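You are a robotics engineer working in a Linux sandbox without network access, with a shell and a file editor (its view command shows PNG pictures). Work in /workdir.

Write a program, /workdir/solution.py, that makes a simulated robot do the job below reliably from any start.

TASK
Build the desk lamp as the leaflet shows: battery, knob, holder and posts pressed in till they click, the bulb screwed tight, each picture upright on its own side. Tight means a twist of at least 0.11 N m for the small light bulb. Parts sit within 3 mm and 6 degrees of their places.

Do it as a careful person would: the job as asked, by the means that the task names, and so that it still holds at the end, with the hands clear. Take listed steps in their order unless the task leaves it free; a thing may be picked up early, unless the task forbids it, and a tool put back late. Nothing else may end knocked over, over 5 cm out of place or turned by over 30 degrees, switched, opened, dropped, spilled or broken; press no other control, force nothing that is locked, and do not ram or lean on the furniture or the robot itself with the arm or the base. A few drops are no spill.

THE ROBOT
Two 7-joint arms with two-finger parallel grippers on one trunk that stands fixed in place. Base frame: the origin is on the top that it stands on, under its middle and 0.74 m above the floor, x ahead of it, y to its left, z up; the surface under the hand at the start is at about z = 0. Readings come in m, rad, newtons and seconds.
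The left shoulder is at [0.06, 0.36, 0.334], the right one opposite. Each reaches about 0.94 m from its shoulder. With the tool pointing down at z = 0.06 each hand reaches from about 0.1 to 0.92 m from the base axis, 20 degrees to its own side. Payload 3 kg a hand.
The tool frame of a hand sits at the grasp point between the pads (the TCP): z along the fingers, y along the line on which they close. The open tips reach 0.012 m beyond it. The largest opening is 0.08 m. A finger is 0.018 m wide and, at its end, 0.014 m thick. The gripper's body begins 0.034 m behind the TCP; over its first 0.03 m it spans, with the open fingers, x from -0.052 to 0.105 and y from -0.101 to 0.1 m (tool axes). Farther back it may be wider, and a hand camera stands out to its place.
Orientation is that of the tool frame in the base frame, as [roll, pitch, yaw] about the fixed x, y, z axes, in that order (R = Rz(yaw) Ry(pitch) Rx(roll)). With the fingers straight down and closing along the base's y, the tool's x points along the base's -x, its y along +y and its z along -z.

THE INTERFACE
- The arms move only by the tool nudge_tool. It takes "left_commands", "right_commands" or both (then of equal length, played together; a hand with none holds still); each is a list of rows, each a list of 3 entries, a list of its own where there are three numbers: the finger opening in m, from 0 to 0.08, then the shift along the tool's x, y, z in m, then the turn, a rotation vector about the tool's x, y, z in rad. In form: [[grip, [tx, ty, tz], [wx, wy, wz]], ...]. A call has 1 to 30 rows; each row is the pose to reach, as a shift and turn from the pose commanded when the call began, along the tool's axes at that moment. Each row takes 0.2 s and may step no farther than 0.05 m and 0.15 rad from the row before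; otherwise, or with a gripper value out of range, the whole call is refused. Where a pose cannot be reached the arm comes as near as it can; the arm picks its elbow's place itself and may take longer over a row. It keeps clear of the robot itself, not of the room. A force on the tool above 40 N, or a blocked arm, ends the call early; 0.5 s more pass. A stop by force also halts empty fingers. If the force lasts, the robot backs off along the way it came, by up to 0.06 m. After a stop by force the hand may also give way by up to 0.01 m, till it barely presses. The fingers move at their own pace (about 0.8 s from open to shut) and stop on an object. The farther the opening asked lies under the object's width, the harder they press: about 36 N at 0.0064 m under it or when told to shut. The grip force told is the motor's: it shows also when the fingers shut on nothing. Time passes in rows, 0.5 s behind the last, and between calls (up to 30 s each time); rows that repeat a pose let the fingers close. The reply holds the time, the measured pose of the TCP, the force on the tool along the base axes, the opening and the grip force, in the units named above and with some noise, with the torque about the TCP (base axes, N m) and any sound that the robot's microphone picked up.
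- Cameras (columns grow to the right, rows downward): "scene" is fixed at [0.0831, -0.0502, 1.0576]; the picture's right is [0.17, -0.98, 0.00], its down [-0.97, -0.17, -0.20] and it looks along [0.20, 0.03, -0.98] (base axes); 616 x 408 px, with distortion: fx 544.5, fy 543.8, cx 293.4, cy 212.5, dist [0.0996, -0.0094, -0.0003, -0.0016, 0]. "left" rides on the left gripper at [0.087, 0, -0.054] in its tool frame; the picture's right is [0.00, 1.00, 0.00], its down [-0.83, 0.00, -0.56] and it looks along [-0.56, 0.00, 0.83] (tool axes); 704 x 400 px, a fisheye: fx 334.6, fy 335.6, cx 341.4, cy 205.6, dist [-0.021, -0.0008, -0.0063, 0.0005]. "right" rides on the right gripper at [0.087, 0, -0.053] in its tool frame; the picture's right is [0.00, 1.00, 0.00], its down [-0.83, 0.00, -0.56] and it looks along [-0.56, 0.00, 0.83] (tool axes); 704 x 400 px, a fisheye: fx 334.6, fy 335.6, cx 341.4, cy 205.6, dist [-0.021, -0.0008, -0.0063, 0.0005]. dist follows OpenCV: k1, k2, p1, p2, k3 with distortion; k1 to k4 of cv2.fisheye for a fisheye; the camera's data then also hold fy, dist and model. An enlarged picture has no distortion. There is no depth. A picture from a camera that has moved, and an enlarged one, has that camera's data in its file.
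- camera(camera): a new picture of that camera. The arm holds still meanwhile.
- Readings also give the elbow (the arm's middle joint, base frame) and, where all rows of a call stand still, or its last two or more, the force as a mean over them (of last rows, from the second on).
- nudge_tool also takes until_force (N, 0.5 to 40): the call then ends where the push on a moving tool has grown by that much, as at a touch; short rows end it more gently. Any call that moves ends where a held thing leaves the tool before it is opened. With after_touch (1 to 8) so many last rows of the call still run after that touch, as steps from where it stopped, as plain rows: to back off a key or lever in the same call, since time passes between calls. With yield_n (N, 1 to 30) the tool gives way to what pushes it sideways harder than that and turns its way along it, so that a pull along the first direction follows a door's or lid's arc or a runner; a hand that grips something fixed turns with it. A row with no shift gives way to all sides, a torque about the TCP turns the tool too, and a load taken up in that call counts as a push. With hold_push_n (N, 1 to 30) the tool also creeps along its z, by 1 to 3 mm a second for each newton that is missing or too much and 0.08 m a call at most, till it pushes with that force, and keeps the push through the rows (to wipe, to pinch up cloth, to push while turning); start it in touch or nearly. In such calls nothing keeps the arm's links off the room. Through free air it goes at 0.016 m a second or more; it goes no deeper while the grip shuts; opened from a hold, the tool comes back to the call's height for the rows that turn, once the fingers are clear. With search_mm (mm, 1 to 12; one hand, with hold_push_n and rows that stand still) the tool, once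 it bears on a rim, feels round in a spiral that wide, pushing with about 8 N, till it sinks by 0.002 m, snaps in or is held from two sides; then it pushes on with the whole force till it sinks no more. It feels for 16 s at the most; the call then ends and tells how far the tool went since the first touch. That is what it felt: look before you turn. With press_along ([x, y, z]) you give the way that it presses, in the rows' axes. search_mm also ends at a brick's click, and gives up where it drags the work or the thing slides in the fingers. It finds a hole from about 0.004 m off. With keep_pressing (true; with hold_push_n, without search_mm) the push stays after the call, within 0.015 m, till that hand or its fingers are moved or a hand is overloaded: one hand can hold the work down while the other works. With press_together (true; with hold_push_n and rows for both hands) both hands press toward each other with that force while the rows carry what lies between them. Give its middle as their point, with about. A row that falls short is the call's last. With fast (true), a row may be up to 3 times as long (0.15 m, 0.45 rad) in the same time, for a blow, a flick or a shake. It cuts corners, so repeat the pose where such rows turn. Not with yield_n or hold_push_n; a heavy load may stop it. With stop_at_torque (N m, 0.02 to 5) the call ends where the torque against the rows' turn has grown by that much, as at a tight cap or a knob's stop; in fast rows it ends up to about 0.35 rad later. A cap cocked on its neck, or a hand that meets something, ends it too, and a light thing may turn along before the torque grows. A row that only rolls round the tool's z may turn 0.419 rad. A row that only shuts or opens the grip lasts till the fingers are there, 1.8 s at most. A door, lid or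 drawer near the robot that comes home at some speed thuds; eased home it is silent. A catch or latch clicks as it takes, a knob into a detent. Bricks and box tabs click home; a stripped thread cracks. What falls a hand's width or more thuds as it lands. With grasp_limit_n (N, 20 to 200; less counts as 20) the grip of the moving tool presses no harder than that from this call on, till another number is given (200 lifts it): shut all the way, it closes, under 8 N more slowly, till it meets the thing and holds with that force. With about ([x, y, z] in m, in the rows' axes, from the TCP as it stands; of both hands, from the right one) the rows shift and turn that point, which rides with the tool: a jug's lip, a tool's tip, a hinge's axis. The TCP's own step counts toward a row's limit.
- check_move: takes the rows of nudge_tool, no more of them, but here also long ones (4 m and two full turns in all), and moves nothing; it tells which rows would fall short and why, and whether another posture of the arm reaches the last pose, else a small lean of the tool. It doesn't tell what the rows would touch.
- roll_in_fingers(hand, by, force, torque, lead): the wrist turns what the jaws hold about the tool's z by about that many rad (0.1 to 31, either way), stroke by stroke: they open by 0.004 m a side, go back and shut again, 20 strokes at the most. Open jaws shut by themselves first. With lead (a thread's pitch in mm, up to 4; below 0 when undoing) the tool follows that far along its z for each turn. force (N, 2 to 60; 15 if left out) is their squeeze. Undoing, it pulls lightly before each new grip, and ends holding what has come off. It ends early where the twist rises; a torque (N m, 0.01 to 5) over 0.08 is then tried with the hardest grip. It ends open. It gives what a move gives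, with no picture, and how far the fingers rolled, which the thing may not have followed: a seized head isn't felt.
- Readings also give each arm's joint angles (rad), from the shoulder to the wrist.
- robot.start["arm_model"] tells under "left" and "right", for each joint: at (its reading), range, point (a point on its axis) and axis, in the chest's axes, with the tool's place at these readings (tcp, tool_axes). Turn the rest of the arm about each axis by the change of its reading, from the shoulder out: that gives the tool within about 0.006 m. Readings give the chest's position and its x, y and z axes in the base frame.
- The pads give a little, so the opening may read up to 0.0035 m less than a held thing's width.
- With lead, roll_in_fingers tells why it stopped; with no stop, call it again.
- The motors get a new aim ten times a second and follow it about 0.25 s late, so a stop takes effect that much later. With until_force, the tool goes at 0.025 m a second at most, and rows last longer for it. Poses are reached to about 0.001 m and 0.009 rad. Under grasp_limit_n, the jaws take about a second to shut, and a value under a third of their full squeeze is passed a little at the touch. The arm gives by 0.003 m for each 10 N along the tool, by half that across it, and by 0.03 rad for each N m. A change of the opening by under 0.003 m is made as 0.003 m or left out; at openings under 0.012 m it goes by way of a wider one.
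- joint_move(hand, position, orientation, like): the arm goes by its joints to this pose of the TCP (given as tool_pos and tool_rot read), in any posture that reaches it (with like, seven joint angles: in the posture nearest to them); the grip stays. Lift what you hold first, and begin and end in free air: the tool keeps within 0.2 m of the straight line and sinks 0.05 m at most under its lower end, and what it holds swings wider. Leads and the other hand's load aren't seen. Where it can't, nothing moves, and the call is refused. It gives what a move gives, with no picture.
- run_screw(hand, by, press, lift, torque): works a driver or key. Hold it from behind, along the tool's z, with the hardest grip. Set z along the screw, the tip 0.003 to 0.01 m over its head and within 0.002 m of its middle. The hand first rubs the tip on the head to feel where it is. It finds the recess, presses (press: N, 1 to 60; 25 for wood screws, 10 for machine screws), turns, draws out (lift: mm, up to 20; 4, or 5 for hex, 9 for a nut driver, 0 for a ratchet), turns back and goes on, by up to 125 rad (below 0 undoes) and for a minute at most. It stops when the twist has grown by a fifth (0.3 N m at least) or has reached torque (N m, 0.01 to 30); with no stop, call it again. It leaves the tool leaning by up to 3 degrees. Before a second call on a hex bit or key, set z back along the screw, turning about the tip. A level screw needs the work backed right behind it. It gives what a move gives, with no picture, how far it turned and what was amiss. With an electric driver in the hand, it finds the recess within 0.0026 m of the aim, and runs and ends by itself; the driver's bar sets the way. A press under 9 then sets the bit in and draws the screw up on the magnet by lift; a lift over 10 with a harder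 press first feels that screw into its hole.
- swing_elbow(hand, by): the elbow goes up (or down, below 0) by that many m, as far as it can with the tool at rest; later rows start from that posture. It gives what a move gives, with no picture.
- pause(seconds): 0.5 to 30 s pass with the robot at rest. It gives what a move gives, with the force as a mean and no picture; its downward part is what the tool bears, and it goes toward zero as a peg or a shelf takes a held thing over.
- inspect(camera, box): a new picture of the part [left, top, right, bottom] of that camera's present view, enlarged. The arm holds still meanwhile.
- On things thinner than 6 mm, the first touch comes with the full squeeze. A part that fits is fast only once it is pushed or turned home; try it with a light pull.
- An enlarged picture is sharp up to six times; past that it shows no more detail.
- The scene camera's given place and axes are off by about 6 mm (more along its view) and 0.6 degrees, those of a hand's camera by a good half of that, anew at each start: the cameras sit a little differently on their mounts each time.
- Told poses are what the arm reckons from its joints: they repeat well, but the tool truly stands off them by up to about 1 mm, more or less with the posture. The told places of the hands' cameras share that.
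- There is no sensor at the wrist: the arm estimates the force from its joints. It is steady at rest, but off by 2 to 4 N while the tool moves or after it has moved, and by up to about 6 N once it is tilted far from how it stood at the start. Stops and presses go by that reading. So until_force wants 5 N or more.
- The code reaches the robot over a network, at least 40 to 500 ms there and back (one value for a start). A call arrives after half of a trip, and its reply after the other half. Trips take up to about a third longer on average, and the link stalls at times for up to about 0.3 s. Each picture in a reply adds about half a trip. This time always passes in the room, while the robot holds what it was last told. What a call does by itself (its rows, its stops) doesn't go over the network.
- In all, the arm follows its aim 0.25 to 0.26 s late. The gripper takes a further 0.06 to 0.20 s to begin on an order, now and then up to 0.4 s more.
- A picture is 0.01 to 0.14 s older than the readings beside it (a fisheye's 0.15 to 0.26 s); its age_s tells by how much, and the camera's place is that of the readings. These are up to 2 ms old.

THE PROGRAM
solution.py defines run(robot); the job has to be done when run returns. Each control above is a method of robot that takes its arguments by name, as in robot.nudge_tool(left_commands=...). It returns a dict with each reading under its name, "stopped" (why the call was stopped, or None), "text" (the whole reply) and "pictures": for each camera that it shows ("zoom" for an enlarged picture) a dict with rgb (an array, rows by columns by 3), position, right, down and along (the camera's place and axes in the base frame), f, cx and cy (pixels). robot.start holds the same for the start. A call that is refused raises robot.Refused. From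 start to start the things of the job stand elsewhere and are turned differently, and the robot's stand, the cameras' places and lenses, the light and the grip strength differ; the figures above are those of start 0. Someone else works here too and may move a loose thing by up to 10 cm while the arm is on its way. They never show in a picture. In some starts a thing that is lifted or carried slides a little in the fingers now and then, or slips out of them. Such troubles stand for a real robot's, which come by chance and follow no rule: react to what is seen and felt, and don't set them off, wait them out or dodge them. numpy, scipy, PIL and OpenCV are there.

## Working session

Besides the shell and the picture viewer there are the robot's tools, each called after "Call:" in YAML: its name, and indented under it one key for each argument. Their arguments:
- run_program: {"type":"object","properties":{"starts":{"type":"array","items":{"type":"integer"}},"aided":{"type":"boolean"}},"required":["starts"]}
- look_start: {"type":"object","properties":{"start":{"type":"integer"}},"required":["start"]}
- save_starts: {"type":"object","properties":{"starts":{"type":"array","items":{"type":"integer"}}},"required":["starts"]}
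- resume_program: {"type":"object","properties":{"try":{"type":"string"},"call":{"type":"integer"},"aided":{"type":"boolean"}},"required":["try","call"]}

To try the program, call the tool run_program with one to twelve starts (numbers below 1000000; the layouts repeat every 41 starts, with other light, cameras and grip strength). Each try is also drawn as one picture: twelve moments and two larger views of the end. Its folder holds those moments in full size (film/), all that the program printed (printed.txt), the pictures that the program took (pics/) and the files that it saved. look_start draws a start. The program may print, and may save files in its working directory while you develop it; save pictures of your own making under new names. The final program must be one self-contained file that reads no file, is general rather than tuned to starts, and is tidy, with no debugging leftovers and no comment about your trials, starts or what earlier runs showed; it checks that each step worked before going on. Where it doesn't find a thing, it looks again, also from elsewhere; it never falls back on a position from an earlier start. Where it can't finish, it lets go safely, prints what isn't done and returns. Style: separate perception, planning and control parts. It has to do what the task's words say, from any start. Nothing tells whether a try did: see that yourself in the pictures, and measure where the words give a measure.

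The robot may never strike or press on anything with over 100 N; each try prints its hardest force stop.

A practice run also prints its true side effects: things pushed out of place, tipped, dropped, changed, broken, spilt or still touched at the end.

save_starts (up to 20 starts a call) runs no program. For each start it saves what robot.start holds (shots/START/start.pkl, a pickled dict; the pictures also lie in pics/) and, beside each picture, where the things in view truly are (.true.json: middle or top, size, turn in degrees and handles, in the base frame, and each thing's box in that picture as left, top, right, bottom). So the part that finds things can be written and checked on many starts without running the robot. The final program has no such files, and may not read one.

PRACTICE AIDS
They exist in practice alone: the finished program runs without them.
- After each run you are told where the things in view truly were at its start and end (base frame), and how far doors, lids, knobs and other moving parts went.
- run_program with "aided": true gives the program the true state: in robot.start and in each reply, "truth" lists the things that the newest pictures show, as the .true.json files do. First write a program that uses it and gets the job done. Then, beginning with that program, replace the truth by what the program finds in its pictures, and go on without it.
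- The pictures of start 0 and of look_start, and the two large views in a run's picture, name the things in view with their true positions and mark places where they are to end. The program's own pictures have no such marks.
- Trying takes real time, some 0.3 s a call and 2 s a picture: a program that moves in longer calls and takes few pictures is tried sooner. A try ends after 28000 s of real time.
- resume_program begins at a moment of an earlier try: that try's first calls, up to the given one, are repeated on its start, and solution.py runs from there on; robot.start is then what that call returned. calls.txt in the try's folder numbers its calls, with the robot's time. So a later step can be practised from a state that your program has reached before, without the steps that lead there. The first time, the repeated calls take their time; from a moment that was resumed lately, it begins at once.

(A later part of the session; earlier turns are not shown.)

```bash
cd /workdir/dev; cat p5_plan.py
```

```text
# ======================================================================================
# Planning: the robot's body, the room it has, postures and routes
# ======================================================================================

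def spheres(first, last, radius, count):
    """A row of spheres (x, y, z, radius) from one point to another, given in mm."""
    return np.c_[np.linspace(first, last, count), np.full(count, radius)] * MM


def finger_spheres(opening):
    one = np.vstack([spheres((x, y, 7), (x, y, -6), 5, 3) for x in (-4.2, 4.2) for y in (5, 9)]
                    + [spheres((x, 15, -14), (x, 21, -33), 7, 4) for x in (-4, 4)])
    one[:, 1] += opening / 2
    return np.vstack([one, one * (1, -1, 1, 1)])


PALM_SPHERES = np.vstack(
    [spheres((x, -91, -47), (x, 91, -47), 14, 15) for x in (-7, 7)]
    + [spheres((0, -83, z), (0, 83, z), 24, 9) for z in (-62, -84)]
    + [spheres((-41, y, -60), (-41, y, -79), 14, 3) for y in (-6, 6)]
    + [spheres((88, y, -55), (95, y, -62), 21, 2) for y in (-3, 3)]
    + [spheres((30, 0, -94), (72, 0, -71), 10, 5), spheres((0, -76, -122), (0, 76, -122), 30, 7),
       spheres((0, 0, -135), (0, 0, -240), 50, 5)])


def hand_spheres(opening):
    return np.vstack([finger_spheres(opening), PALM_SPHERES])


def thing_spheres(thing):
    """Spheres that fill a thing's bulk."""
    parts = []
    for corners in thing.shape.bulk:
        low, high = corners.min(0), corners.max(0)
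        radius = (high - low).min() / 2
        grid = [np.linspace(a + radius, b - radius, 1 + math.ceil((b - a - 2 * radius) / max(radius, 0.012) - 1e-6))
                for a, b in zip(low, high)]
        centres = apply(thing.pose, np.stack(np.meshgrid(*grid), -1).reshape(-1, 3))
        parts.append(np.c_[centres, np.full(len(centres), 1.2 * radius)])
    return np.vstack(parts)


def carry(poses, balls):
    """Spheres given in a frame, for each of that frame's poses: n x spheres x 4."""
    centres = balls[:, :3] @ poses[:, :3, :3].transpose(0, 2, 1) + poses[:, None, :3, 3]
    return np.concatenate([centres, np.broadcast_to(balls[:, 3:], centres.shape[:2] + (1,))], 2)


def room_to_boxes(balls, boxes, enough=0.05):
    """For each set of spheres the least distance to the boxes (pose, corners), up to `enough`."""
    flat = balls.reshape(-1, 4)
    low, high = flat[:, :3] - flat[:, 3:] - enough, flat[:, :3] + flat[:, 3:] + enough
    room = np.full(len(flat), enough)
    for pose, corners in boxes:
        placed = apply(pose, corners)
        near = np.flatnonzero(low[:, 2] < placed[:, 2].max())
        near = near[((low[near] < placed.max(0)) & (high[near] > placed.min(0))).all(1)]
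        local = apply(inv(pose), flat[near, :3])
        beyond = np.maximum(corners.min(0) - local, local - corners.max(0))
        distance = np.linalg.norm(np.maximum(beyond, 0), axis=1) + np.minimum(beyond.max(1), 0)
        room[near] = np.minimum(room[near], distance - flat[near, 3])
    return room.reshape(balls.shape[:2]).min(1)


def room_between(a, b):
    """For each pair of sets of spheres (or one set against many) the least distance."""
    square = ((a[..., :3] ** 2).sum(-1)[..., None] + (b[..., :3] ** 2).sum(-1)[..., None, :]
              - 2 * a[..., :3] @ np.swapaxes(b[..., :3], -1, -2))
    return (np.sqrt(np.maximum(square, 0)) - a[..., 3:] - b[..., None, :, 3]).min((-1, -2))


class Chain:
    """Kinematics and bulk of one arm, from the model that the robot tells."""

    ELBOW_ROLLS = (0.0, 0.5, -0.5, 1.0, -1.0)
    JOINT_MARGIN = 0.07

    def __init__(self, start, hand):
        model = start["arm_model"][hand]
        chest = np.array(start["chest position"])
        self.at = np.array(model["at"])
        self.low, self.high = np.array(model["range"]).T
        self.points = np.array(model["point"]) + chest
        self.axes = unit(np.array(model["axis"]))
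        self.tool = shift(*(np.array(model["tcp"]) + chest))
        self.tool[:3, :3] = Rotation.from_matrix(np.array(model["tool_axes"]).T).as_matrix()
        self.cross = np.cross(np.eye(3), self.axes[:, None, :])
        self.shoulder = self.points[0]
        self.link_of, self.balls = self._link_spheres()

    def _link_spheres(self):
        point, axis = self.points, self.axes
        inward = -np.sign(self.shoulder[1]) * axis[5]
        upper = unit(point[2] - point[1])
        fore = axis[4] * np.sign(axis[4] @ (point[4] - point[3]))
        knee = point[4] - fore * (fore @ (point[4] - point[3]))
        rows = [(0, point[1] - 0.065 * axis[1], point[1] + 0.065 * axis[1], 0.07, 3),
                (1, point[1] + 0.08 * upper, point[2] - 0.05 * upper, 0.072, 3),
                (2, point[3] - 0.055 * axis[3], point[3] + 0.055 * axis[3], 0.074, 3),
                (3, knee + 0.04 * fore, knee + 0.19 * fore, 0.074, 3),
                (4, point[4] - 0.17 * fore + 0.045 * inward, point[4] + 0.085 * inward, 0.06, 4),
                (4, point[4] - 0.005 * inward, point[4] + 0.03 * inward, 0.066, 2)]
        return (np.concatenate([np.full(count, link) for link, _, _, _, count in rows]),
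                np.vstack([np.c_[np.linspace(a, b, count), np.full(count, r)] for _, a, b, r, count in rows]))

    def links(self, q):
        """How each of the seven links is displaced at the postures q (n x 7): n x 7 x 4 x 4."""
        angle = (np.atleast_2d(q) - self.at)[..., None, None]
        rot = np.eye(3) + np.sin(angle) * self.cross + (1 - np.cos(angle)) * (self.cross @ self.cross)
        out = np.zeros(angle.shape[:2] + (4, 4))
        out[..., :3, :3] = rot
        out[..., :3, 3] = self.points - (rot @ self.points[..., None])[..., 0]
        out[..., 3, 3] = 1
        for j in range(1, 7):
            out[:, j] = out[:, j - 1] @ out[:, j]
        return out

    def tool_at(self, q):
        return self.links(q)[:, 6] @ self.tool

    def spheres_at(self, q):
        links = self.links(q)[:, self.link_of]
        centres = (links[..., :3, :3] @ self.balls[:, :3, None])[..., 0] + links[..., :3, 3]
        return np.concatenate([centres, np.broadcast_to(self.balls[:, 3:], centres.shape[:2] + (1,))], 2)

    def solve(self, goals, seeds):
        """Postures for the tool poses, from the seeds and with their third joints kept; and which are valid."""
        q = np.array(np.broadcast_to(seeds, (len(goals), 7)))
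        low, high = self.low + self.JOINT_MARGIN, self.high - self.JOINT_MARGIN
        todo = np.arange(len(q))
        for _ in range(25):
            links = self.links(q[todo])
            tool = links[:, 6] @ self.tool
            rot = Rotation.from_matrix(goals[todo, :3, :3] @ tool[:, :3, :3].transpose(0, 2, 1)).as_rotvec()
            miss = np.c_[goals[todo, :3, 3] - tool[:, :3, 3], 0.3 * rot]
            axes = (links[..., :3, :3] @ self.axes[..., None])[..., 0]
            points = (links[..., :3, :3] @ self.points[..., None])[..., 0] + links[..., :3, 3]
            jac = np.concatenate([np.cross(axes, tool[:, None, :3, 3] - points), 0.3 * axes], 2)
            jac[:, 2] = 0
            step = (jac @ np.linalg.solve(jac.transpose(0, 2, 1) @ jac + 1e-4 * np.eye(6), miss[..., None]))[..., 0]
            q[todo] += step * np.minimum(1, 0.5 / (np.abs(step).max(1, keepdims=True) + 1e-9))
            q[:, :6] = np.clip(q[:, :6], low[:6], high[:6])
            todo = todo[np.linalg.norm(miss, axis=1) > 3e-4]
            if not len(todo):
                break
        valid = np.ones(len(q), bool)
        valid[todo] = False
        return q, valid

    def follow(self, paths, roll):
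        """Postures along short tool paths (n x k x 4 x 4) with the given third joint; and which are valid."""
        away = paths[:, 0, :3, 3] - 0.2 * paths[:, 0, :3, 2] - self.shoulder
        q = np.tile([0.0, -0.1, roll, 2.3, 0.0, 0.95, 0.0], (len(paths), 1))
        q[:, 0] = self.axes[0, 2] * np.arctan2(away[:, 1], away[:, 0]) - 0.8 * roll
        twist = self.tool_at(q)[:, :3, :3].transpose(0, 2, 1) @ paths[:, 0, :3, :3]
        q[:, 6] = (self.axes[6] @ self.tool[:3, 2]) * np.arctan2(twist[:, 1, 0] - twist[:, 0, 1],
                                                                 twist[:, 0, 0] + twist[:, 1, 1])
        postures, valid = np.zeros(paths.shape[:2] + (7,)), np.ones(len(paths), bool)
        middle = (self.low[6] + self.high[6]) / 2
        for k in range(paths.shape[1]):
            if valid.any():
                q[valid], valid[valid] = self.solve(paths[valid, k], q[valid])
            if k == 0:
                q[:, 6] = middle + (q[:, 6] - middle + math.pi) % (2 * math.pi) - math.pi
            postures[:, k] = q
        valid &= (np.abs(postures[..., 6] - middle) < self.high[6] - middle - 2 * self.JOINT_MARGIN).all(1)
        return postures, valid & (np.abs(np.diff(postures, axis=1)).max((1, 2), initial=0) < 0.9)

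    def roll_to(self, q, angle):
        """The turn about the tool's z that brings the wrist to an angle from the middle of its range."""
        return angle - (self.axes[6] @ self.tool[:3, 2]) * (q[6] - (self.low[6] + self.high[6]) / 2)

    def strain(self, q):
        """How awkward postures are: near the joints' ends, or with the elbow or wrist rolled."""
        to_end = np.minimum(q - self.low, self.high - q)
        return np.maximum(0, 1 - to_end / 0.4).sum(-1) + 0.5 * np.abs(q[..., 2]) + 0.15 * np.abs(q[..., 4])


class World:
    """Where things are believed to be, by name, and the bounds of the work top.

    `carriers` tells, for a part that sits in the stand, the rack or the base, which of them it moves with;
    `astray` names the things that have to be looked for again."""

    # An arm's foot, with some of the distance that the robot keeps from it.
    ARM_FOOT = [box((-160, 80), 130, (0, 300)), box((-160, 70), 160, (0, 170)), box((-160, 72), 190, (0, 25))]

    def __init__(self, shoulders):
        self.things, self.carriers, self.astray = {}, {}, set()
        self.right_wall, self.back_wall = -0.52, 0.75
        self.mounts = [box(100, 100, (0, 90)), box((-100, 84), 62, (88, 125)), box((-100, 28), 50, (0, 900)),
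                       box((-250, 60), 260, (780, 1000))]
        self.mounts += [b + (x / MM, y / MM, 0) for x, y, _ in shoulders for b in self.ARM_FOOT]

    def put(self, name, thing, carrier=None):
        self.things[name], self.carriers[name] = thing, carrier

    def take(self, name):
        self.things.pop(name, None)
        self.carriers.pop(name, None)

    def riders(self, name):
        return [rider for rider, carrier in self.carriers.items() if carrier == name]

    def move(self, name, pose):
        motion = pose @ inv(self.things[name].pose)
        for each in (name, *self.riders(name)):
            self.things[each] = Thing(self.things[each].shape, motion @ self.things[each].pose)

    @contextmanager
    def in_thought(self):
        """Whatever is moved or taken meanwhile is put back afterwards."""
        before = dict(self.things), dict(self.carriers)
        yield
        self.things, self.carriers = before

    def whole(self, name):
        """A thing with all that rides on it; between panels it is too dark to make anything out."""
        riders = [Thing(SHADE, self.things[name].pose) if each in PANELS else self.things[each] for each in self.riders(name)]
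        return joined(self.things[name], *riders)

    def others(self, *names):
        return [thing for name, thing in self.things.items() if name not in names]

    def walls(self):
        return [(np.eye(4), box(4, (self.right_wall - 1, self.right_wall), 4)),
                (np.eye(4), box((self.back_wall, self.back_wall + 1), 4, 4))]

    def is_open(self, point):
        """Whether a point lies over the table and outside all that is fixed."""
        fixed = self.boxes([name for name in self.things if name != "leaflet"])
        return room_to_boxes(np.r_[point, 0.0][None, None], fixed)[0] > 0

    def boxes(self, skip=()):
        return (self.walls() + [(np.eye(4), b * MM) for b in self.mounts]
                + [(thing.pose, b) for thing in self.others(*skip) for b in thing.shape.bulk])


@dataclass
class Route:
    """Straight up by `rise`, by the joints through the postures `stops`, then straight down by `fall`."""
    rise: float
    stops: list
    fall: float


def joint_span(a, b):
    """How far an arm goes between two postures; the wrist's joints count for less."""
    return np.abs((b - a) * (1, 1, 1, 1, 0.6, 0.6, 0.3)).max()


def detour(start, goal, free, lures):
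    """Grows ways from both ends toward the postures `lures` till two of them meet; returns the stops, or None."""
    trees = [[start]], [[goal]]
    for lure, side in itertools.product(lures, (0, 1)):
        way = min(trees[side], key=lambda way: joint_span(way[-1], lure))
        tip = way[-1] + (lure - way[-1]) * min(1, 0.3 / joint_span(way[-1], lure))
        if not free(way[-1], tip):
            continue
        trees[side].append([*way, tip])
        rest = min(trees[1 - side], key=lambda way: joint_span(way[-1], tip))
        if free(tip, rest[-1]):
            way, stops = [*way, tip, *rest[::-1]][::-1 if side else 1], []
            while len(way) > 1:
                way = way[next((k for k in range(len(way) - 1, 1, -1) if free(way[0], way[k])), 1):]
                stops.append(way[0])
            return stops
    return None


class Planner:
    """Judges tool poses and postures for one arm against the world and the other arm."""

    TABLE_GAP, CRUISING = 0.5 * MM, 0.185

    def __init__(self, world, chains):
        self.world, self.chains = world, chains
        self.homes = {hand: chain.follow((shift(0.33, 0.95 * chain.shoulder[1], 0.47) @ FINGERS_DOWN)[None, None], 0.0)[0][0, 0]
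                      for hand, chain in chains.items()}

    def headroom(self, poses, balls):
        """How much lower than the tool poses a hand could go over the table."""
        placed = carry(poses, balls)
        return (placed[..., 2] - 1.15 * placed[..., 3]).min(1) - self.TABLE_GAP

    def hand_room(self, poses, balls, skip=()):
        """The room round a hand at tool poses; below zero where it meets a thing or the table."""
        height = self.headroom(poses, balls)
        return np.where(height < 0, height, room_to_boxes(carry(poses, balls), self.world.boxes(skip)))

    def body(self, hand, q, balls):
        chain = self.chains[hand]
        return np.concatenate([chain.spheres_at(q), carry(chain.tool_at(q), balls)], 1)

    def arm_room(self, hand, q, other):
        """The room round an arm's links and wrist; `other` is the other arm's spheres, or None."""
        chain = self.chains[hand]
        body = self.body(hand, q, PALM_SPHERES[::2])
        links = body[:, :len(chain.balls)]
        room = np.minimum(room_to_boxes(links[:, chain.link_of >= 2], self.world.boxes()),
                          room_to_boxes(links, self.world.walls()))
        room = np.minimum(room, (links[..., 2] - links[..., 3]).min(1))
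        room = np.minimum(room, room_between(body[:, len(chain.balls) - 2:], links[:, chain.link_of <= 1]))
        return room if other is None else np.minimum(room, room_between(body, other) - 0.01)

    def postures(self, hand, paths, other=None):
        """The best postures along each short tool path, and their cost (infinite where there are none)."""
        chain = self.chains[hand]
        best, cost = np.zeros(paths.shape[:2] + (7,)), np.full(len(paths), np.inf)
        for roll in chain.ELBOW_ROLLS:
            todo = np.flatnonzero(cost > 0.5 * abs(roll) + 0.3)
            if not len(todo):
                break
            q, valid = chain.follow(paths[todo], roll)
            todo, q = todo[valid], q[valid]
            if len(todo):
                room = self.arm_room(hand, q.reshape(-1, 7), other).reshape(q.shape[:2]).min(1)
                price = np.where(room > 0.004, chain.strain(q).max(1) + np.maximum(0, 1 - room / 0.03), np.inf)
                better = price < cost[todo]
                best[todo[better]], cost[todo[better]] = q[better], price[better]
        return best, cost

    def route(self, hand, start, goal, balls, other):
        """A free way between two postures that passes high over the table, or None."""
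        chain = self.chains[hand]

        def height(q):
            placed = carry(chain.tool_at(q), balls)
            return (placed[..., 2] - placed[..., 3]).min(1)

        def room(q):
            placed = carry(chain.tool_at(q), balls)
            around = np.minimum(room_to_boxes(placed, self.world.boxes()), room_between(placed, other))
            return np.minimum(around, self.arm_room(hand, q, other) + 0.008)

        def column(q, up_to):
            """How far the tool can rise straight from a posture toward a height, and its posture there."""
            rises = np.arange(0, max(up_to - height(q)[0], 0) + 0.02, 0.02)
            raised, valid = chain.solve(np.array([shift(z=rise) for rise in rises]) @ chain.tool_at(q), q)
            rooms = room(raised)
            valid &= (rooms > min(rooms[0] - 0.003, 0.012)) & (np.abs(raised[:, 6] - q[6]) < 0.3)
            last = max(int(np.argmin(np.r_[valid, False])) - 1, 0)
            return float(rises[last]), raised[last]

        def judge(*ends):
            """A test for legs of a way between two postures, which allows for the little room that those may have."""
            had, floor = room(np.array(ends)), min(height(np.array(ends)).min(), self.CRUISING) - 0.03

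            def free(a, b):
                q = np.linspace(a, b, 3 + int(joint_span(a, b) / 0.025))
                wanted = np.minimum(0.02, (had - 0.002 + 0.04 * np.abs(q[:, None] - ends).max(2)).min(1))
                return (height(q) > floor).all() and (room(q) > wanted).all()
            return free

        if np.abs(goal - start).max() < 0.15 and judge(start, goal)(start, goal):
            return Route(0.0, [goal], 0.0)
        home = self.homes[hand]
        columns = [(*column(start, up_to), *column(goal, up_to)) for up_to in self.CRUISING + np.array([0, 0.09, 0.18, -0.1])]
        for via, (rise, first, fall, last) in itertools.product(([], [home]), columns):
            if all(map(judge(first, last), [first, *via], [*via, last])):
                return Route(rise, [*via, last], fall)
        scatter = np.random.default_rng(0).normal(size=(250, 7)) * (0.6, 0.5, 0.4, 0.5, 0.6, 0.5, 1.0)
        lures = np.clip((start + goal + home) / 3 + scatter, chain.low + 0.2, chain.high - 0.2)
        for rise, first, fall, last in columns[::3]:
            if stops := detour(first, last, judge(first, last), lures):
                return Route(rise, stops, fall)
        return None
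```

```bash
cd /workdir/dev; cat p6_moves.py
```

```text
# ======================================================================================
# Planning: the parts, how each may be held, and the way from where it lies to its seat
# ======================================================================================

SIDEWAYS, UPSIDE_DOWN = (60, 75, 90, 105, 120, -60, -75, -90, -105, -120), (180, 160, -160)


@dataclass
class Grasp:
    """The tool's pose in a part's frame, the part's width between the pads, and the cost of a poor hold.

    In a `rough` grasp the part may be narrower than that, and there is no telling how it comes to sit."""
    pose: np.ndarray
    width: float
    handicap: float = 0.0
    rough: bool = False

    @property
    def opening(self):
        return min(self.width + 0.011, 0.08)

    @property
    def gape(self):
        """The opening at which the fingers leave the camera a clear view of the part."""
        return max(self.opening, 0.06)


@dataclass
class Part:
    """`seats` are equally right poses on the base; the part first meets its place `entry` above them.

    It may be let go `short` over its seat, to be pressed home with a fingertip. Once in the mouth,
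    it is drawn back along its x by `draw`, so that what juts out ahead clears the rim."""
    name: str
    shape: Shape
    seats: list
    grasps: list
    entry: float
    fit: str = "loose"
    short: float = 0.0
    draw: float = 0.0


def pinches(height, width, turns, pitches, rolls=(0,), yaw=0, back=0, handicap=0.0):
    """Grasps at a height on a part's axis: turned about it in steps, pitched, rolled and drawn back (mm, degrees)."""
    return [Grasp(shift(z=height * MM) @ turn(z=math.radians(yaw + 360 * k / turns)) @ FINGERS_DOWN
                  @ turn(y=math.radians(pitch)) @ turn(z=math.radians(roll)) @ shift(z=-back * MM), width * MM, handicap)
            for k in range(turns) for pitch in pitches for roll in rolls]


def moved(grasps, x, y):
    return [replace(grasp, pose=shift(x * MM, y * MM) @ grasp.pose) for grasp in grasps]


def by_top_end(width, turns):
    """Grasps on the upper end of a post or a panel: deep ones, and shallow ones for where the palm has no room."""
    return pinches(92, width, turns, (0, 15, -15)) + pinches(100, width, turns, (0, 15, -15), handicap=1.5)


def rough_grasps(thing):
    """Grasps from any side on a thing as it lies, narrow ones and wide ones, the best first."""
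    shape, balls, grasps = thing.shape, thing_spheres(thing), []
    size = shape.high - shape.low
    length = size * (np.arange(3) == np.argmax(size))
    shares = (0, 0.25, -0.25, 0.4, -0.4) if size.max() > 0.07 and shape is not ROOF else (0,)
    heading = math.atan2(*(thing.pose[:3, :3] @ length)[1::-1])
    for share, k, pitch, roll in itertools.product(shares, range(24), np.linspace(-0.9, 0.9, 7), (0, 0.35, -0.35)):
        tool = (shift(*apply(thing.pose, shape.middle + share * length)) @ turn(z=heading + k * math.pi / 12)
                @ FINGERS_DOWN @ turn(y=pitch) @ turn(x=roll))
        x, y, z, radius = carry(inv(tool)[None], balls)[0].T
        least = max(-(z - radius)[np.abs(x) < 0.05].min() - 0.024, 0.007 * (shape is ROOF))
        for back in (least, least + 0.008):
            between = (np.abs(x) < 0.008 + radius) & (z + back < 0.011 + radius)
            if (between & (z + back < 0.005 + radius)).any():
                low, high = (y - radius)[between].min(), (y + radius)[between].max()
                pose = inv(thing.pose) @ tool @ shift(0, (low + high) / 2, -back)
                handicap = 2 * abs(share) + 2 * abs(pitch) + 4 * abs(roll) + 100 * (back - least) + 20 * (high - low)
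                widths = [width for width in (0.012, 0.022, 0.032, 0.042, 0.056, 0.072) if width > high - low]
                grasps += [Grasp(pose, width, handicap + 25 * (0.072 - width), True) for width in {*widths[:1], *widths[-1:]}]
    return sorted(grasps, key=lambda grasp: grasp.handicap)


def seats(x, y, z, turns, yaw=0.0):
    return [flat_pose(x * MM, y * MM, yaw + 2 * math.pi * k / turns, z * MM) for k in range(turns)]


def panel(name, x, y):
    """A panel is seated by its top end; after a fall it may be taken by its edges, or by its faces from a side or below."""
    grasps = by_top_end(3, 2) + pinches(17, 3, 2, UPSIDE_DOWN)
    for height in (50, 30, 70):
        grasps += pinches(height, 71, 2, (90, -90), yaw=90, back=9) + pinches(height, 3, 2, (90, -90), back=22)
        grasps += pinches(height, 71, 2, SIDEWAYS, yaw=90, back=3, handicap=1.0)
    return Part(name, PANELS[name], seats(x, LAMP_AXIS_Y + y, DECK, 2, math.pi / 2 if x else 0.0), grasps, 110 * MM, "slide")


POST_NAMES = [f"post {k + 1}" for k in range(4)]
STEPS = [
    Part("battery", BATTERY, seats(CLIP_X, CONTROLS_Y, DECK, 1),
         pinches(14, 26.5, 2, (0, 10, -10, 20, -20, 30)) + pinches(17.5, 48.5, 2, (0, 12, -12, 25), yaw=90)
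         + pinches(22, 26.5, 2, (0,), handicap=4.0) + pinches(7, 48.5, 2, UPSIDE_DOWN + SIDEWAYS, yaw=90, back=4)
         + pinches(8.5, 17, 2, (90,), (90, -90), back=21),
         10 * MM, "click", 3 * MM, 2.4 * MM),
    Part("knob", KNOB, seats(SHAFT_X, CONTROLS_Y, 24.5, 12),
         pinches(14, 23.6, 12, (0, 25, -20)) + pinches(3, 23.6, 12, UPSIDE_DOWN + SIDEWAYS), 11 * MM, "click", 8 * MM),
    Part("holder", HOLDER, seats(0, LAMP_AXIS_Y, DECK, 4),
         pinches(23, 28, 24, (0,)) + pinches(0, 28, 24, UPSIDE_DOWN + SIDEWAYS) + pinches(13, 28, 24, SIDEWAYS)
         + pinches(7.5, 37, 24, (90,), (90, -90)), 11 * MM, "click", 8 * MM),
    Part("bulb", BULB, seats(0, LAMP_AXIS_Y, DECK + 10.7, 12),
         pinches(46, 35, 12, (0,)) + pinches(7, 13.4, 24, SIDEWAYS) + pinches(43.5, 35, 24, SIDEWAYS, (0, 20, -20)),
         15 * MM, "screw"),
    *[Part(name, POST, seats(x, y, DECK, 4),
           by_top_end(16, 4) + [grasp for height in (55, 30, 70) for grasp in pinches(height, 16, 4, SIDEWAYS)], 11 * MM, "click", 8 * MM)
      for name, (x, y) in zip(POST_NAMES, POST_HOLES)],
    panel("tree", 0, 40), panel("rocket", -40, 0), panel("star", 40, 0), panel("heart", 0, -40),
    Part("roof", ROOF, seats(0, LAMP_AXIS_Y, DECK + 110, 4), pinches(19.5, 18, 12, (0,)) + pinches(22.5, 18, 12, (25, -20)), 9 * MM)]

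# Where the base and the rack can be gripped to slide them along: by the battery's clip, and across the empty board.
HANDLES = {"base": [*moved(pinches(DECK + 15, 55, 2, (0, 15, -15), yaw=90), CLIP_X, CONTROLS_Y),
                    *[grasp for x in (-19.5, 19.5) for grasp in moved(pinches(DECK + 15, 32.8, 2, (0, 15, -15)), CLIP_X + x, CONTROLS_Y)]],
           "rack": [grasp for x in (-120, -60, 0, 60, 120) for grasp in moved(pinches(18, 60, 2, (0, 15, -15)), x, 0)],
           "stand": []}


@dataclass
class Reach:
    """A way for a hand to bring a grasp to a part's pose, or to `short` over it.

    The arm goes by its joints to `posture`, where the tool stands at `before`, and then straight on."""
    hand: str
    grasp: Grasp
    pose: np.ndarray
    before: np.ndarray
    short: float = 0.0
    posture: np.ndarray = None
    cost: float = math.inf

    @property
    def tool(self):
        return shift(z=self.short) @ self.pose @ self.grasp.pose


@dataclass
class Choice:
    """A reach to pick a part up, with the cost of the whole way to its seat and the changes of grasp on that way."""
    reach: Reach = None
    cost: float = math.inf
    changes: float = math.inf


@dataclass
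class Move:
    """A shift of the base, the stand or the rack along the table: pushed by open fingers, or towed in their grip."""
    name: str
    reach: Reach
    by: np.ndarray
    towed: bool
    cost: float


def cheapest(options):
    return min(options, key=lambda option: option.cost, default=None)


def camera_pose(target, distance, azimuth, slant):
    """A camera that faces the target along the azimuth, slanted from straight down."""
    return shift(*target) @ turn(z=azimuth) @ turn(y=-slant) @ shift(z=distance) @ FINGERS_DOWN @ turn(z=math.pi / 2)


class Tactics:
    """Chooses grasps, seats, places to hand a part over or to lay it down, and places to look from.

    `tried` lists reaches that have failed, and `barred` those that an arm couldn't follow;
    `origins` tells where the stand and the rack stood before they were moved aside."""

    STAND_OFF, HOVER, STROKE, LEEWAY, PUSH_GAP = 0.06, 0.035, 1.9, 0.038, 0.009
    LENS, MIDDLE = np.array([0.087, 0.0, -0.054]), (0.36, 0.0)

    def __init__(self, planner):
        self.planner, self.world = planner, planner.world
        self.parked = {hand: planner.body(hand, planner.homes[hand], hand_spheres(0.08))[0] for hand in HANDS}
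        self.tried, self.barred, self.origins = [], [], {}

    def dislike(self, hand, tool):
        """The cost of reaching over to the other arm's side, and of doing again what has failed before."""
        def count(failures):
            return sum(failed.hand == hand and (np.abs(failed.tool - tool) < (0.1, 0.1, 0.1, 0.015)).all() for failed in failures)

        across = -np.sign(self.planner.chains[hand].shoulder[1]) * tool[1, 3]
        return math.inf if count(self.barred) else 10 * max(0.0, across - 0.08) + 1.5 * count(self.tried)

    def feasible(self, reaches, skip=(), alone=True):
        """Those of the reaches that are free, with their postures and costs filled in."""
        out = []
        for reach in reaches:
            reach.cost = math.inf
        for hand, width in sorted({(reach.hand, reach.grasp.width) for reach in reaches}):
            group = [reach for reach in reaches if (reach.hand, reach.grasp.width) == (hand, width)]
            balls = np.vstack([hand_spheres(group[0].grasp.opening), finger_spheres(width)])
            paths = np.array([np.linspace(reach.before, reach.tool, 5) for reach in group])
            room = self.planner.hand_room(paths.reshape(-1, 4, 4), balls, skip).reshape(-1, 5).min(1)
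            free = np.flatnonzero(room > 0.5 * MM)
            postures, costs = self.planner.postures(hand, paths[free, ::2], self.parked[OTHER[hand]] if alone else None)
            for k, posture, cost in zip(free, postures, costs):
                group[k].posture = posture[0]
                group[k].cost = cost + 1.5 * max(0.0, 1 - room[k] / 0.012) + self.dislike(hand, group[k].tool)
            out += [reach for reach in group if math.isfinite(reach.cost)]
        return sorted(out, key=lambda reach: reach.cost)

    def hidden_share(self, eye, thing):
        """How much of a thing is hidden from the eye by others."""
        points = (thing.corners + thing.middle) / 2
        return np.any([other.hides(eye, points) for other in self.world.others() if other.pose is not thing.pose], axis=0).mean()

    def lift_needed(self, tool, grasp, ground=0.0):
        """By how much the open fingers at a tool pose have to be raised to clear the ground."""
        tips = box(0.018, grasp.opening + 0.028, (0, 0.012))
        return max(0.0, ground + 1.5 * MM - apply(tool, tips)[:, 2].min())

    def picks(self, part, pose, grasps):
        """The ways to take hold of a part that rests at a pose, the fingers drawn back where the ground is near."""
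        reaches, lowest = [], apply(pose, part.shape.points)[:, 2].min()
        for grasp in grasps:
            tool = pose @ grasp.pose
            if not grasp.rough and (tool[2, 2] > -0.8 or abs(tool[2, 1]) > 0.45):
                continue
            back = self.lift_needed(tool, grasp, lowest + MM if lowest > 0.01 else 0.0) / -tool[2, 2]
            if back < min(0.014 if grasp.rough else 0.008, 0.011 - apply(inv(grasp.pose), part.shape.points)[:, 2].min()):
                grasp = replace(grasp, pose=grasp.pose @ shift(z=-back))
                reaches += [Reach(hand, grasp, pose, pose @ grasp.pose @ shift(z=-self.STAND_OFF)) for hand in HANDS]
        reaches = self.feasible(reaches, [part.name])
        for reach in reaches:
            reach.cost += 2.5 * lean_of(reach.tool @ FINGERS_DOWN) + reach.grasp.handicap
            reach.cost += 2 * self.hidden_share(apply(reach.before, self.LENS), Thing(part.shape, pose))
        return sorted(reaches, key=lambda reach: reach.cost)

    def seatings(self, part, hand, grasps):
        """The ways in which a hand could seat the part by one of the grasps, or set it in to be pressed home."""
        upright = [grasp for grasp in grasps if lean_of(grasp.pose @ FINGERS_DOWN) < 0.6]
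        poses = [self.world.things["base"].pose @ seat for seat in part.seats]
        reaches = self.feasible([Reach(hand, grasp, pose, shift(z=part.entry + self.HOVER) @ pose @ grasp.pose, short)
                                 for grasp in upright for pose in poses for short in {0.0, part.short}], [part.name])
        for reach in reaches:
            reach.cost += (4 if part.fit == "screw" else 1) * lean_of(reach.tool @ FINGERS_DOWN) + 3 * (reach.short > 0)
        return sorted(reaches, key=lambda reach: reach.cost)

    def backdrop(self, reach, end):
        """The tool pose nearest to a reach's start at which the camera sees a point of the load against bare table."""
        eye = apply(reach.before, self.LENS)
        rays = apply(reach.before, end + box(0.04, 0.008, 0)) - eye
        behind = np.linspace(eye + rays, eye + rays * eye[2] / -rays[:, 2:], 12).reshape(-1, 3)
        steps = np.arange(-0.18, 0.19, 0.03)
        shifts = np.array([shift(x, y) for x in steps for y in steps])
        bare = room_to_boxes(carry(shifts, np.c_[behind, np.full(len(behind), 0.012)]), self.world.boxes()) > 0
        raised = reach.before @ inv(reach.grasp.pose)
        options = self.feasible([Reach(reach.hand, reach.grasp, by @ raised, reach.before) for by in shifts[bare]])
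        best = min(options, key=lambda option: option.cost + 30 * gap(option.tool, reach.before)[0], default=None)
        return best.tool if best else reach.before

    def stroke(self, hand, joints, axis, opening):
        """The best free arc through which a hand can turn about its own axis.

        Returns the angle at which it begins, counted from the tool pose `axis`, its length,
        and whether the hand has to rise over something to get there."""
        middle, step = self.planner.chains[hand].roll_to(joints, 0.0), 0.05
        angles = np.arange(np.clip(middle - 1.6, -3.0, 0), np.clip(middle + 1.4, 0.01, 3.0), step)
        room = self.planner.hand_room(axis @ np.array([turn(z=a) for a in angles]), hand_spheres(opening), ["bulb"])
        free = room >= min(0.004, room[np.argmin(np.abs(angles))])
        arcs = [(angles[a], angles[b - 1]) for a, b in np.flatnonzero(np.diff(np.r_[False, free, False])).reshape(-1, 2)]
        first, last = max(arcs, key=lambda arc: min(arc[1] - arc[0], self.STROKE) + 0.5 * (arc[0] - step < 0 < arc[1] + step))
        length = float(np.clip(last - first, 0.1, self.STROKE))
        return max(first, min(middle - length / 2, last - length)), length, not first - step < 0 < last + step

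    def clearance(self, one, other):
        """The least room between two hands on one part, as each of them comes to its grasp, shuts, opens and leaves."""
< truncated lines 277-281 >
...r_spheres(grasp.gape))]))
        return min(room_between(shut[0], np.vstack([shut[1], swept[1]])), room_between(shut[1], swept[0]))

    def partners(self, held, grasps):
        """Those grasps that the other hand can come to while the part is held by `held`, with the room at its palm."""
        giver = carry(held.pose[None], hand_spheres(held.opening))[0]
        rooms = [(grasp, room_between(carry(grasp.pose[None], PALM_SPHERES), giver)[0]) for grasp in grasps]
        return [(grasp, room) for grasp, room in rooms if room > 0.005 and self.clearance(held, grasp) > 3 * MM]

    def final_grasps(self, part):
        """For each hand, the part's grasps by which it could seat it."""
        return {hand: list({id(r.grasp): r.grasp for r in self.seatings(part, hand, part.grasps)}.values()) for hand in HANDS}

    def pick(self, part, pose, finals):
        """The best way to pick a part up, going by what it takes from there to its seat."""
        best = Choice()
        for reach in self.picks(part, pose, part.grasps) if any(finals.values()) else []:
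            if best.cost < reach.cost:
                break
            if seating := cheapest(self.seatings(part, reach.hand, [reach.grasp])):
                choice = Choice(reach, reach.cost + seating.cost, 0)
            elif partners := self.partners(reach.grasp, finals[OTHER[reach.hand]]):
                choice = Choice(reach, reach.cost + 4 - 30 * min(max(room for _, room in partners), 0.025), 1)
            else:
                choice = Choice(reach, reach.cost + 8, 2) if self.world.carriers.get(part.name) is None else best
            best = cheapest([best, choice])
        return best

    def snatch(self, part):
        """A good way to get a loose part out of where it lies by a rough grasp, or None."""
        thing = self.world.things[part.name]
        grasps = rough_grasps(thing)
        return next(filter(None, (cheapest(self.picks(part, thing.pose, grasps[k:k + 400])) for k in range(0, len(grasps), 400))), None)

    def pulls(self, part):
        """Free shifts along the table that give a loose part more room, the best first: those after which it can be picked."""
        thing, merits = self.world.things[part.name], []
        balls, boxes = thing_spheres(thing), self.world.boxes([part.name])
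        for pull in [turn(z=k * math.pi / 6)[:3, 0] * distance for k in range(12) for distance in (0.03, 0.06, 0.1)]:
            room = room_to_boxes(carry(np.linspace(np.eye(4), shift(*pull), 9), balls), boxes, 0.06)
            inward = np.linalg.norm(thing.middle[:2] - self.MIDDLE) - np.linalg.norm((thing.middle + pull)[:2] - self.MIDDLE)
            if room.min() > min(room[0] - 0.002, 0.002):
                pickable = bool(self.picks(part, shift(*pull) @ thing.pose, part.grasps))
                merits.append((pickable + room[-1] - room[0] + 0.5 * inward - 0.1 * np.linalg.norm(pull), pull))
        return [pull for merit, pull in sorted(merits, key=lambda pair: -pair[0]) if merit > 0.005]

    def dragging(self, part):
        """How shut fingers can draw a low part to a better place: the reach that bears on it and the shift; or None."""
        thing = self.world.things[part.name]
        balls = thing_spheres(thing)
        offside = np.linalg.norm(balls[:, :2] - thing.middle[:2], axis=1) + 2 * balls[:, 2]
        grasps = [Grasp(inv(thing.pose) @ shift(x, y, z + radius + 0.012 + 0.004 * abs(pitch)) @ turn(z=k * math.pi / 4)
                        @ FINGERS_DOWN @ turn(y=pitch), 0.0, 20 * offside[n] + abs(pitch))
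                  for n in np.argsort(offside)[:40:max(len(balls) // 24, 1)] for x, y, z, radius in [balls[n]]
                  for k in range(8) for pitch in (0, 0.45, -0.45)]
        starts = self.feasible([Reach(hand, grasp, thing.pose, shift(z=0.06) @ thing.pose @ grasp.pose)
                                for hand in HANDS for grasp in grasps], [part.name])
        starts = sorted(starts, key=lambda start: start.cost + start.grasp.handicap)[:100]
        for pull in self.pulls(part) if starts and thing.corners[:, 2].max() < 0.06 else []:
            ends = [Reach(start.hand, start.grasp, shift(*pull) @ thing.pose, start.tool) for start in starts]
            self.feasible(ends, [part.name])
            if start := next((start for start, end in zip(starts, ends) if math.isfinite(end.cost)), None):
                return start, pull
        return None

    def meeting(self, part, giver, held, finals):
        """Where two hands can pass a part: the giver's reach and the taker's, or None."""
        taker = OTHER[giver]
        places = [shift(x, y, z) @ turn(z=yaw) @ turn(y=tilt) for z in (0.17, 0.23, 0.3) for x in (0.3, 0.38, 0.46)
                  for y in (-0.06, 0.06) for yaw in (0, 0.5, -0.5) for tilt in (0, -0.4)]
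        partners = self.partners(held, finals[taker])
        for grasp, _ in sorted(partners, key=lambda p: -min(p[1], 0.025) - 0.02 * abs(p[0].pose[:3, 1] @ held.pose[:3, 1]))[:3]:
            along = {giver: held.pose[:3, 2], taker: grasp.pose[:3, 2]}
            across = unit(along["right"] - along["left"])
            ahead = unit(np.cross(across, 1e-3 * held.pose[:3, 0] - along["right"] - along["left"]))
            frame = shift(*grasp.pose[:3, 3])
            frame[:3, :3] = np.c_[ahead, across, np.cross(ahead, across)]
            pairs = [[Reach(hand, g, place @ inv(frame), place @ inv(frame) @ g.pose @ shift(z=-self.STAND_OFF))
                      for hand, g in ((giver, held), (taker, grasp))] for place in places]
            self.feasible([reach for pair in pairs for reach in pair], [part.name], alone=False)
            for give, take in sorted(pairs, key=lambda pair: pair[0].cost + pair[1].cost + 5 * pair[1].tool[2, 3]):
                if math.isfinite(give.cost + take.cost) and self._apart(give, take) and self._load_room(part, give) > 0.025:
                    return give, take
        return None

    def _load_room(self, part, reach):
        """The least room round a held part on the straight stretch of a reach."""
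        poses = np.linspace(reach.before, reach.tool, 4) @ inv(reach.grasp.pose)
        return room_to_boxes(carry(poses, thing_spheres(Thing(part.shape, np.eye(4)))), self.world.boxes([part.name])).min()

    def _apart(self, *reaches):
        """Whether two arms keep their links off each other at the ends of their reaches."""
        bodies, links = [], []
        for reach in reaches:
            chain = self.planner.chains[reach.hand]
            q = chain.solve(reach.tool[None], reach.posture)[0]
            bodies.append(self.planner.body(reach.hand, q, PALM_SPHERES))
            links.append(chain.spheres_at(q))
        return min(room_between(links[0], bodies[1])[0], room_between(links[1], bodies[0])[0]) > 0.03

    def laying(self, part, hand, held, poses):
        """The ways to lay the held part down at one of the poses, or to let it go just over it."""
        over = shift(z=self.HOVER + 0.7 * part.shape.radius)
        reaches = [Reach(hand, held, pose, over @ pose @ held.pose, self.lift_needed(pose @ held.pose, held)) for pose in poses]
        return self.feasible([reach for reach in reaches if reach.short < 0.008], [part.name])

    def free_spots(self, part):
        """Places on the table with room for the part, the best first."""
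        spots = np.array([(x, y, 0.012, 0.0) for x in np.arange(0.16, 0.58, 0.03) for y in np.arange(-0.3, 0.36, 0.03)])
        room = room_to_boxes(spots[:, None], self.world.boxes([part.name]), 0.2) - part.shape.radius
        merit = np.minimum(room, 0.06) - 0.1 * np.linalg.norm(spots[:, :2] - self.MIDDLE, axis=1)
        return [spots[k, :2] for k in np.argsort(-merit) if room[k] > 0.008]

    def resting_place(self, part, hand, held, finals):
        """A free place on the table from which the held part can be taken further, or None."""
        spins = np.array([turn(z=k * math.pi / 12) for k in range(24)])
        rests = (np.array(TUMBLES[part.shape])[:, None] @ spins).reshape(-1, 4, 4)
        rests = rests[np.abs((rests[:, 2, :3] @ part.shape.points.T).min(1) + rests[:, 2, 3]) < 0.3 * MM]
        steepest = rests[np.argmin((rests @ held.pose)[:, 2, 2])]
        rests = [turn(z=k * math.pi / 4) @ steepest for k in range(8) if (steepest @ held.pose)[2, 2] < -0.75]
        for spot in self.free_spots(part)[:12]:
            poses = [shift(*(spot - apply(rest, part.shape.middle)[:2])) @ rest for rest in rests]
            for reach in self.laying(part, hand, held, poses):
                if self.pick(part, reach.pose, finals).changes < 2:
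                    return reach
        return None

    def last_resort(self, part, hand, held):
        """A free place on the table for the held part just as it hangs in the fingers, from which it falls least; or None."""
        hung = [turn(z=k * math.pi / 4) @ FINGERS_DOWN @ turn(y=pitch) @ inv(held.pose) for k in range(8) for pitch in (0, 0.5, -0.5)]
        hung = [shift(*-apply(pose, part.shape.middle)[:2], -apply(pose, part.shape.points)[:, 2].min()) @ pose for pose in hung]
        for spot in self.free_spots(part)[:12]:
            if reaches := self.laying(part, hand, held, [shift(*spot) @ pose for pose in hung]):
                return min(reaches, key=lambda reach: reach.cost + 100 * apply(reach.pose, part.shape.middle)[2])
        return None

    def pushes(self, name, by):
        """Places for open fingers beside a thing from which they can push it by a shift that is square to one of its sides."""
        thing = self.world.things[name]
        heading = (math.atan2(by[1], by[0]) - yaw_of(thing.pose)) / (math.pi / 2)
        side = round(heading)
        depth, breadth = np.roll(thing.shape.high[:2], side)
        span = min(0.7 * breadth, 0.07)
        places = [shift(-depth - 0.009 - self.PUSH_GAP - 0.01 * lean, along, 0.018) @ turn(y=-lean) for lean in (0, 0.3)
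                  for along in np.unique(np.linspace(-1, 1, 5) * min(breadth - span / 2 - 0.02, 0.03))]
        return [Grasp(turn(z=side * math.pi / 2) @ place @ turn(z=flip) @ FINGERS_DOWN, span)
                for place in places for flip in (0, math.pi) if abs(heading - side) < 0.1]

    def moving(self, name, by):
        """The best way to shift a thing along the table, or None."""
        thing, group, options = self.world.things[name], [name, *self.world.riders(name)], []
        sweep = np.array([shift(*(by + 0.005 * unit(by)) * share) for share in np.linspace(0, 1, 10)])
        room = room_to_boxes(carry(sweep, thing_spheres(thing)), self.world.boxes(group))
        if room.min() < min(0.002, room[0] - 0.002):
            return None
        for towed, grasps in ((False, self.pushes(name, by)), (True, HANDLES[name])):
            starts = self.feasible([Reach(hand, grasp, thing.pose, shift(z=0.06) @ thing.pose @ grasp.pose)
                                    for hand in HANDS for grasp in grasps], [name] if towed else [])
            way = shift(*by + (not towed) * self.PUSH_GAP * unit(by))
            ends = [Reach(start.hand, start.grasp, way @ thing.pose, start.tool) for start in starts]
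            self.feasible(ends, group)
            options += [Move(name, start, by, towed, start.cost + end.cost + towed)
                        for start, end in zip(starts, ends) if math.isfinite(end.cost)]
        return cheapest(options)

    def offset(self, name):
        """The shift that would take the stand or the rack back to its place."""
        middle = self.world.things[name].middle
        return (self.origins.get(name, middle) - middle) * (1, 1, 0)

    def out_of_place(self):
        return [name for name in self.origins if np.linalg.norm(self.offset(name)) > self.LEEWAY]

    def way_back(self):
        """A move that takes the stand or the rack, if it is out of place, nearer to where it stood; or None."""
        for name, share in itertools.product(self.out_of_place(), (1, 0.75, 0.5)):
            back = share * self.offset(name)
            along = max((axis * (axis @ back) for axis in self.world.things[name].pose[:3, :2].T * (1, 1, 0)), key=np.linalg.norm)
            if move := self.moving(name, back) or self.moving(name, along):
                return move
        return None

    def rearrangement(self, names, trouble):
        """A short move of one of the things after which `trouble` is finite, and which can be undone if it has to be; or None."""
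        world, best = self.world, None
        for distance, name, k in itertools.product((0.02, 0.035, 0.05, 0.075, 0.1, 0.135, 0.17), names, range(12)):
            if best and distance > 1.6 * np.linalg.norm(best.by):
                break
            by = turn(z=yaw_of(world.things[name].pose) + k * math.pi / 6)[:3, 0] * distance
            far = name != "base" and np.linalg.norm(self.offset(name) - by) > self.LEEWAY
            if move := self.moving(name, by):
                with world.in_thought():
                    world.move(name, shift(*by) @ world.things[name].pose)
                    move.cost = trouble() + 0.3 * move.cost + 10 * distance + 3 * far
                    for rider in world.riders(name):
                        world.take(rider)
                    if move.cost < (best.cost if best else math.inf) and (not far or self.moving(name, -by)):
                        best = move
        return best

    def making_room(self, part):
        """A move that makes room to pick and fit the part, or None."""
        return self.rearrangement(HANDLES, lambda: self.pick(part, self.world.things[part.name].pose, self.final_grasps(part)).cost)

    def seating_cost(self):
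        """The mean cost of seating the parts in turn on the base where it stands; infinite if one of them can't be."""
        total = 0.0
        with self.world.in_thought():
            for part in STEPS:
                if math.isfinite(total):
                    total += min([way.cost for hand in HANDS for way in self.seatings(part, hand, part.grasps)], default=math.inf)
                    self.world.take(part.name)
        return total / len(STEPS)

    def better_site(self):
        """A move of the empty base to where every part can be seated; None if it stands at such a place, or there is none."""
        return None if math.isfinite(self.seating_cost()) else self.rearrangement(["base"], self.seating_cost)

    def vantages(self, hand, cameras, mount, balls, other=None):
        """Those camera poses that the hand can take up, as (cost, camera pose, posture)."""
        tools, other = np.array(cameras) @ inv(mount), self.parked[OTHER[hand]] if other is None else other
        free = np.flatnonzero((self.planner.hand_room(tools, balls) > 0.03) & (room_between(carry(tools, balls), other) > 0.05))
        postures, costs = self.planner.postures(hand, tools[free, None], other)
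        return [(cost, cameras[k], q[0]) for k, q, cost in zip(free, postures, costs) if math.isfinite(cost)]
```

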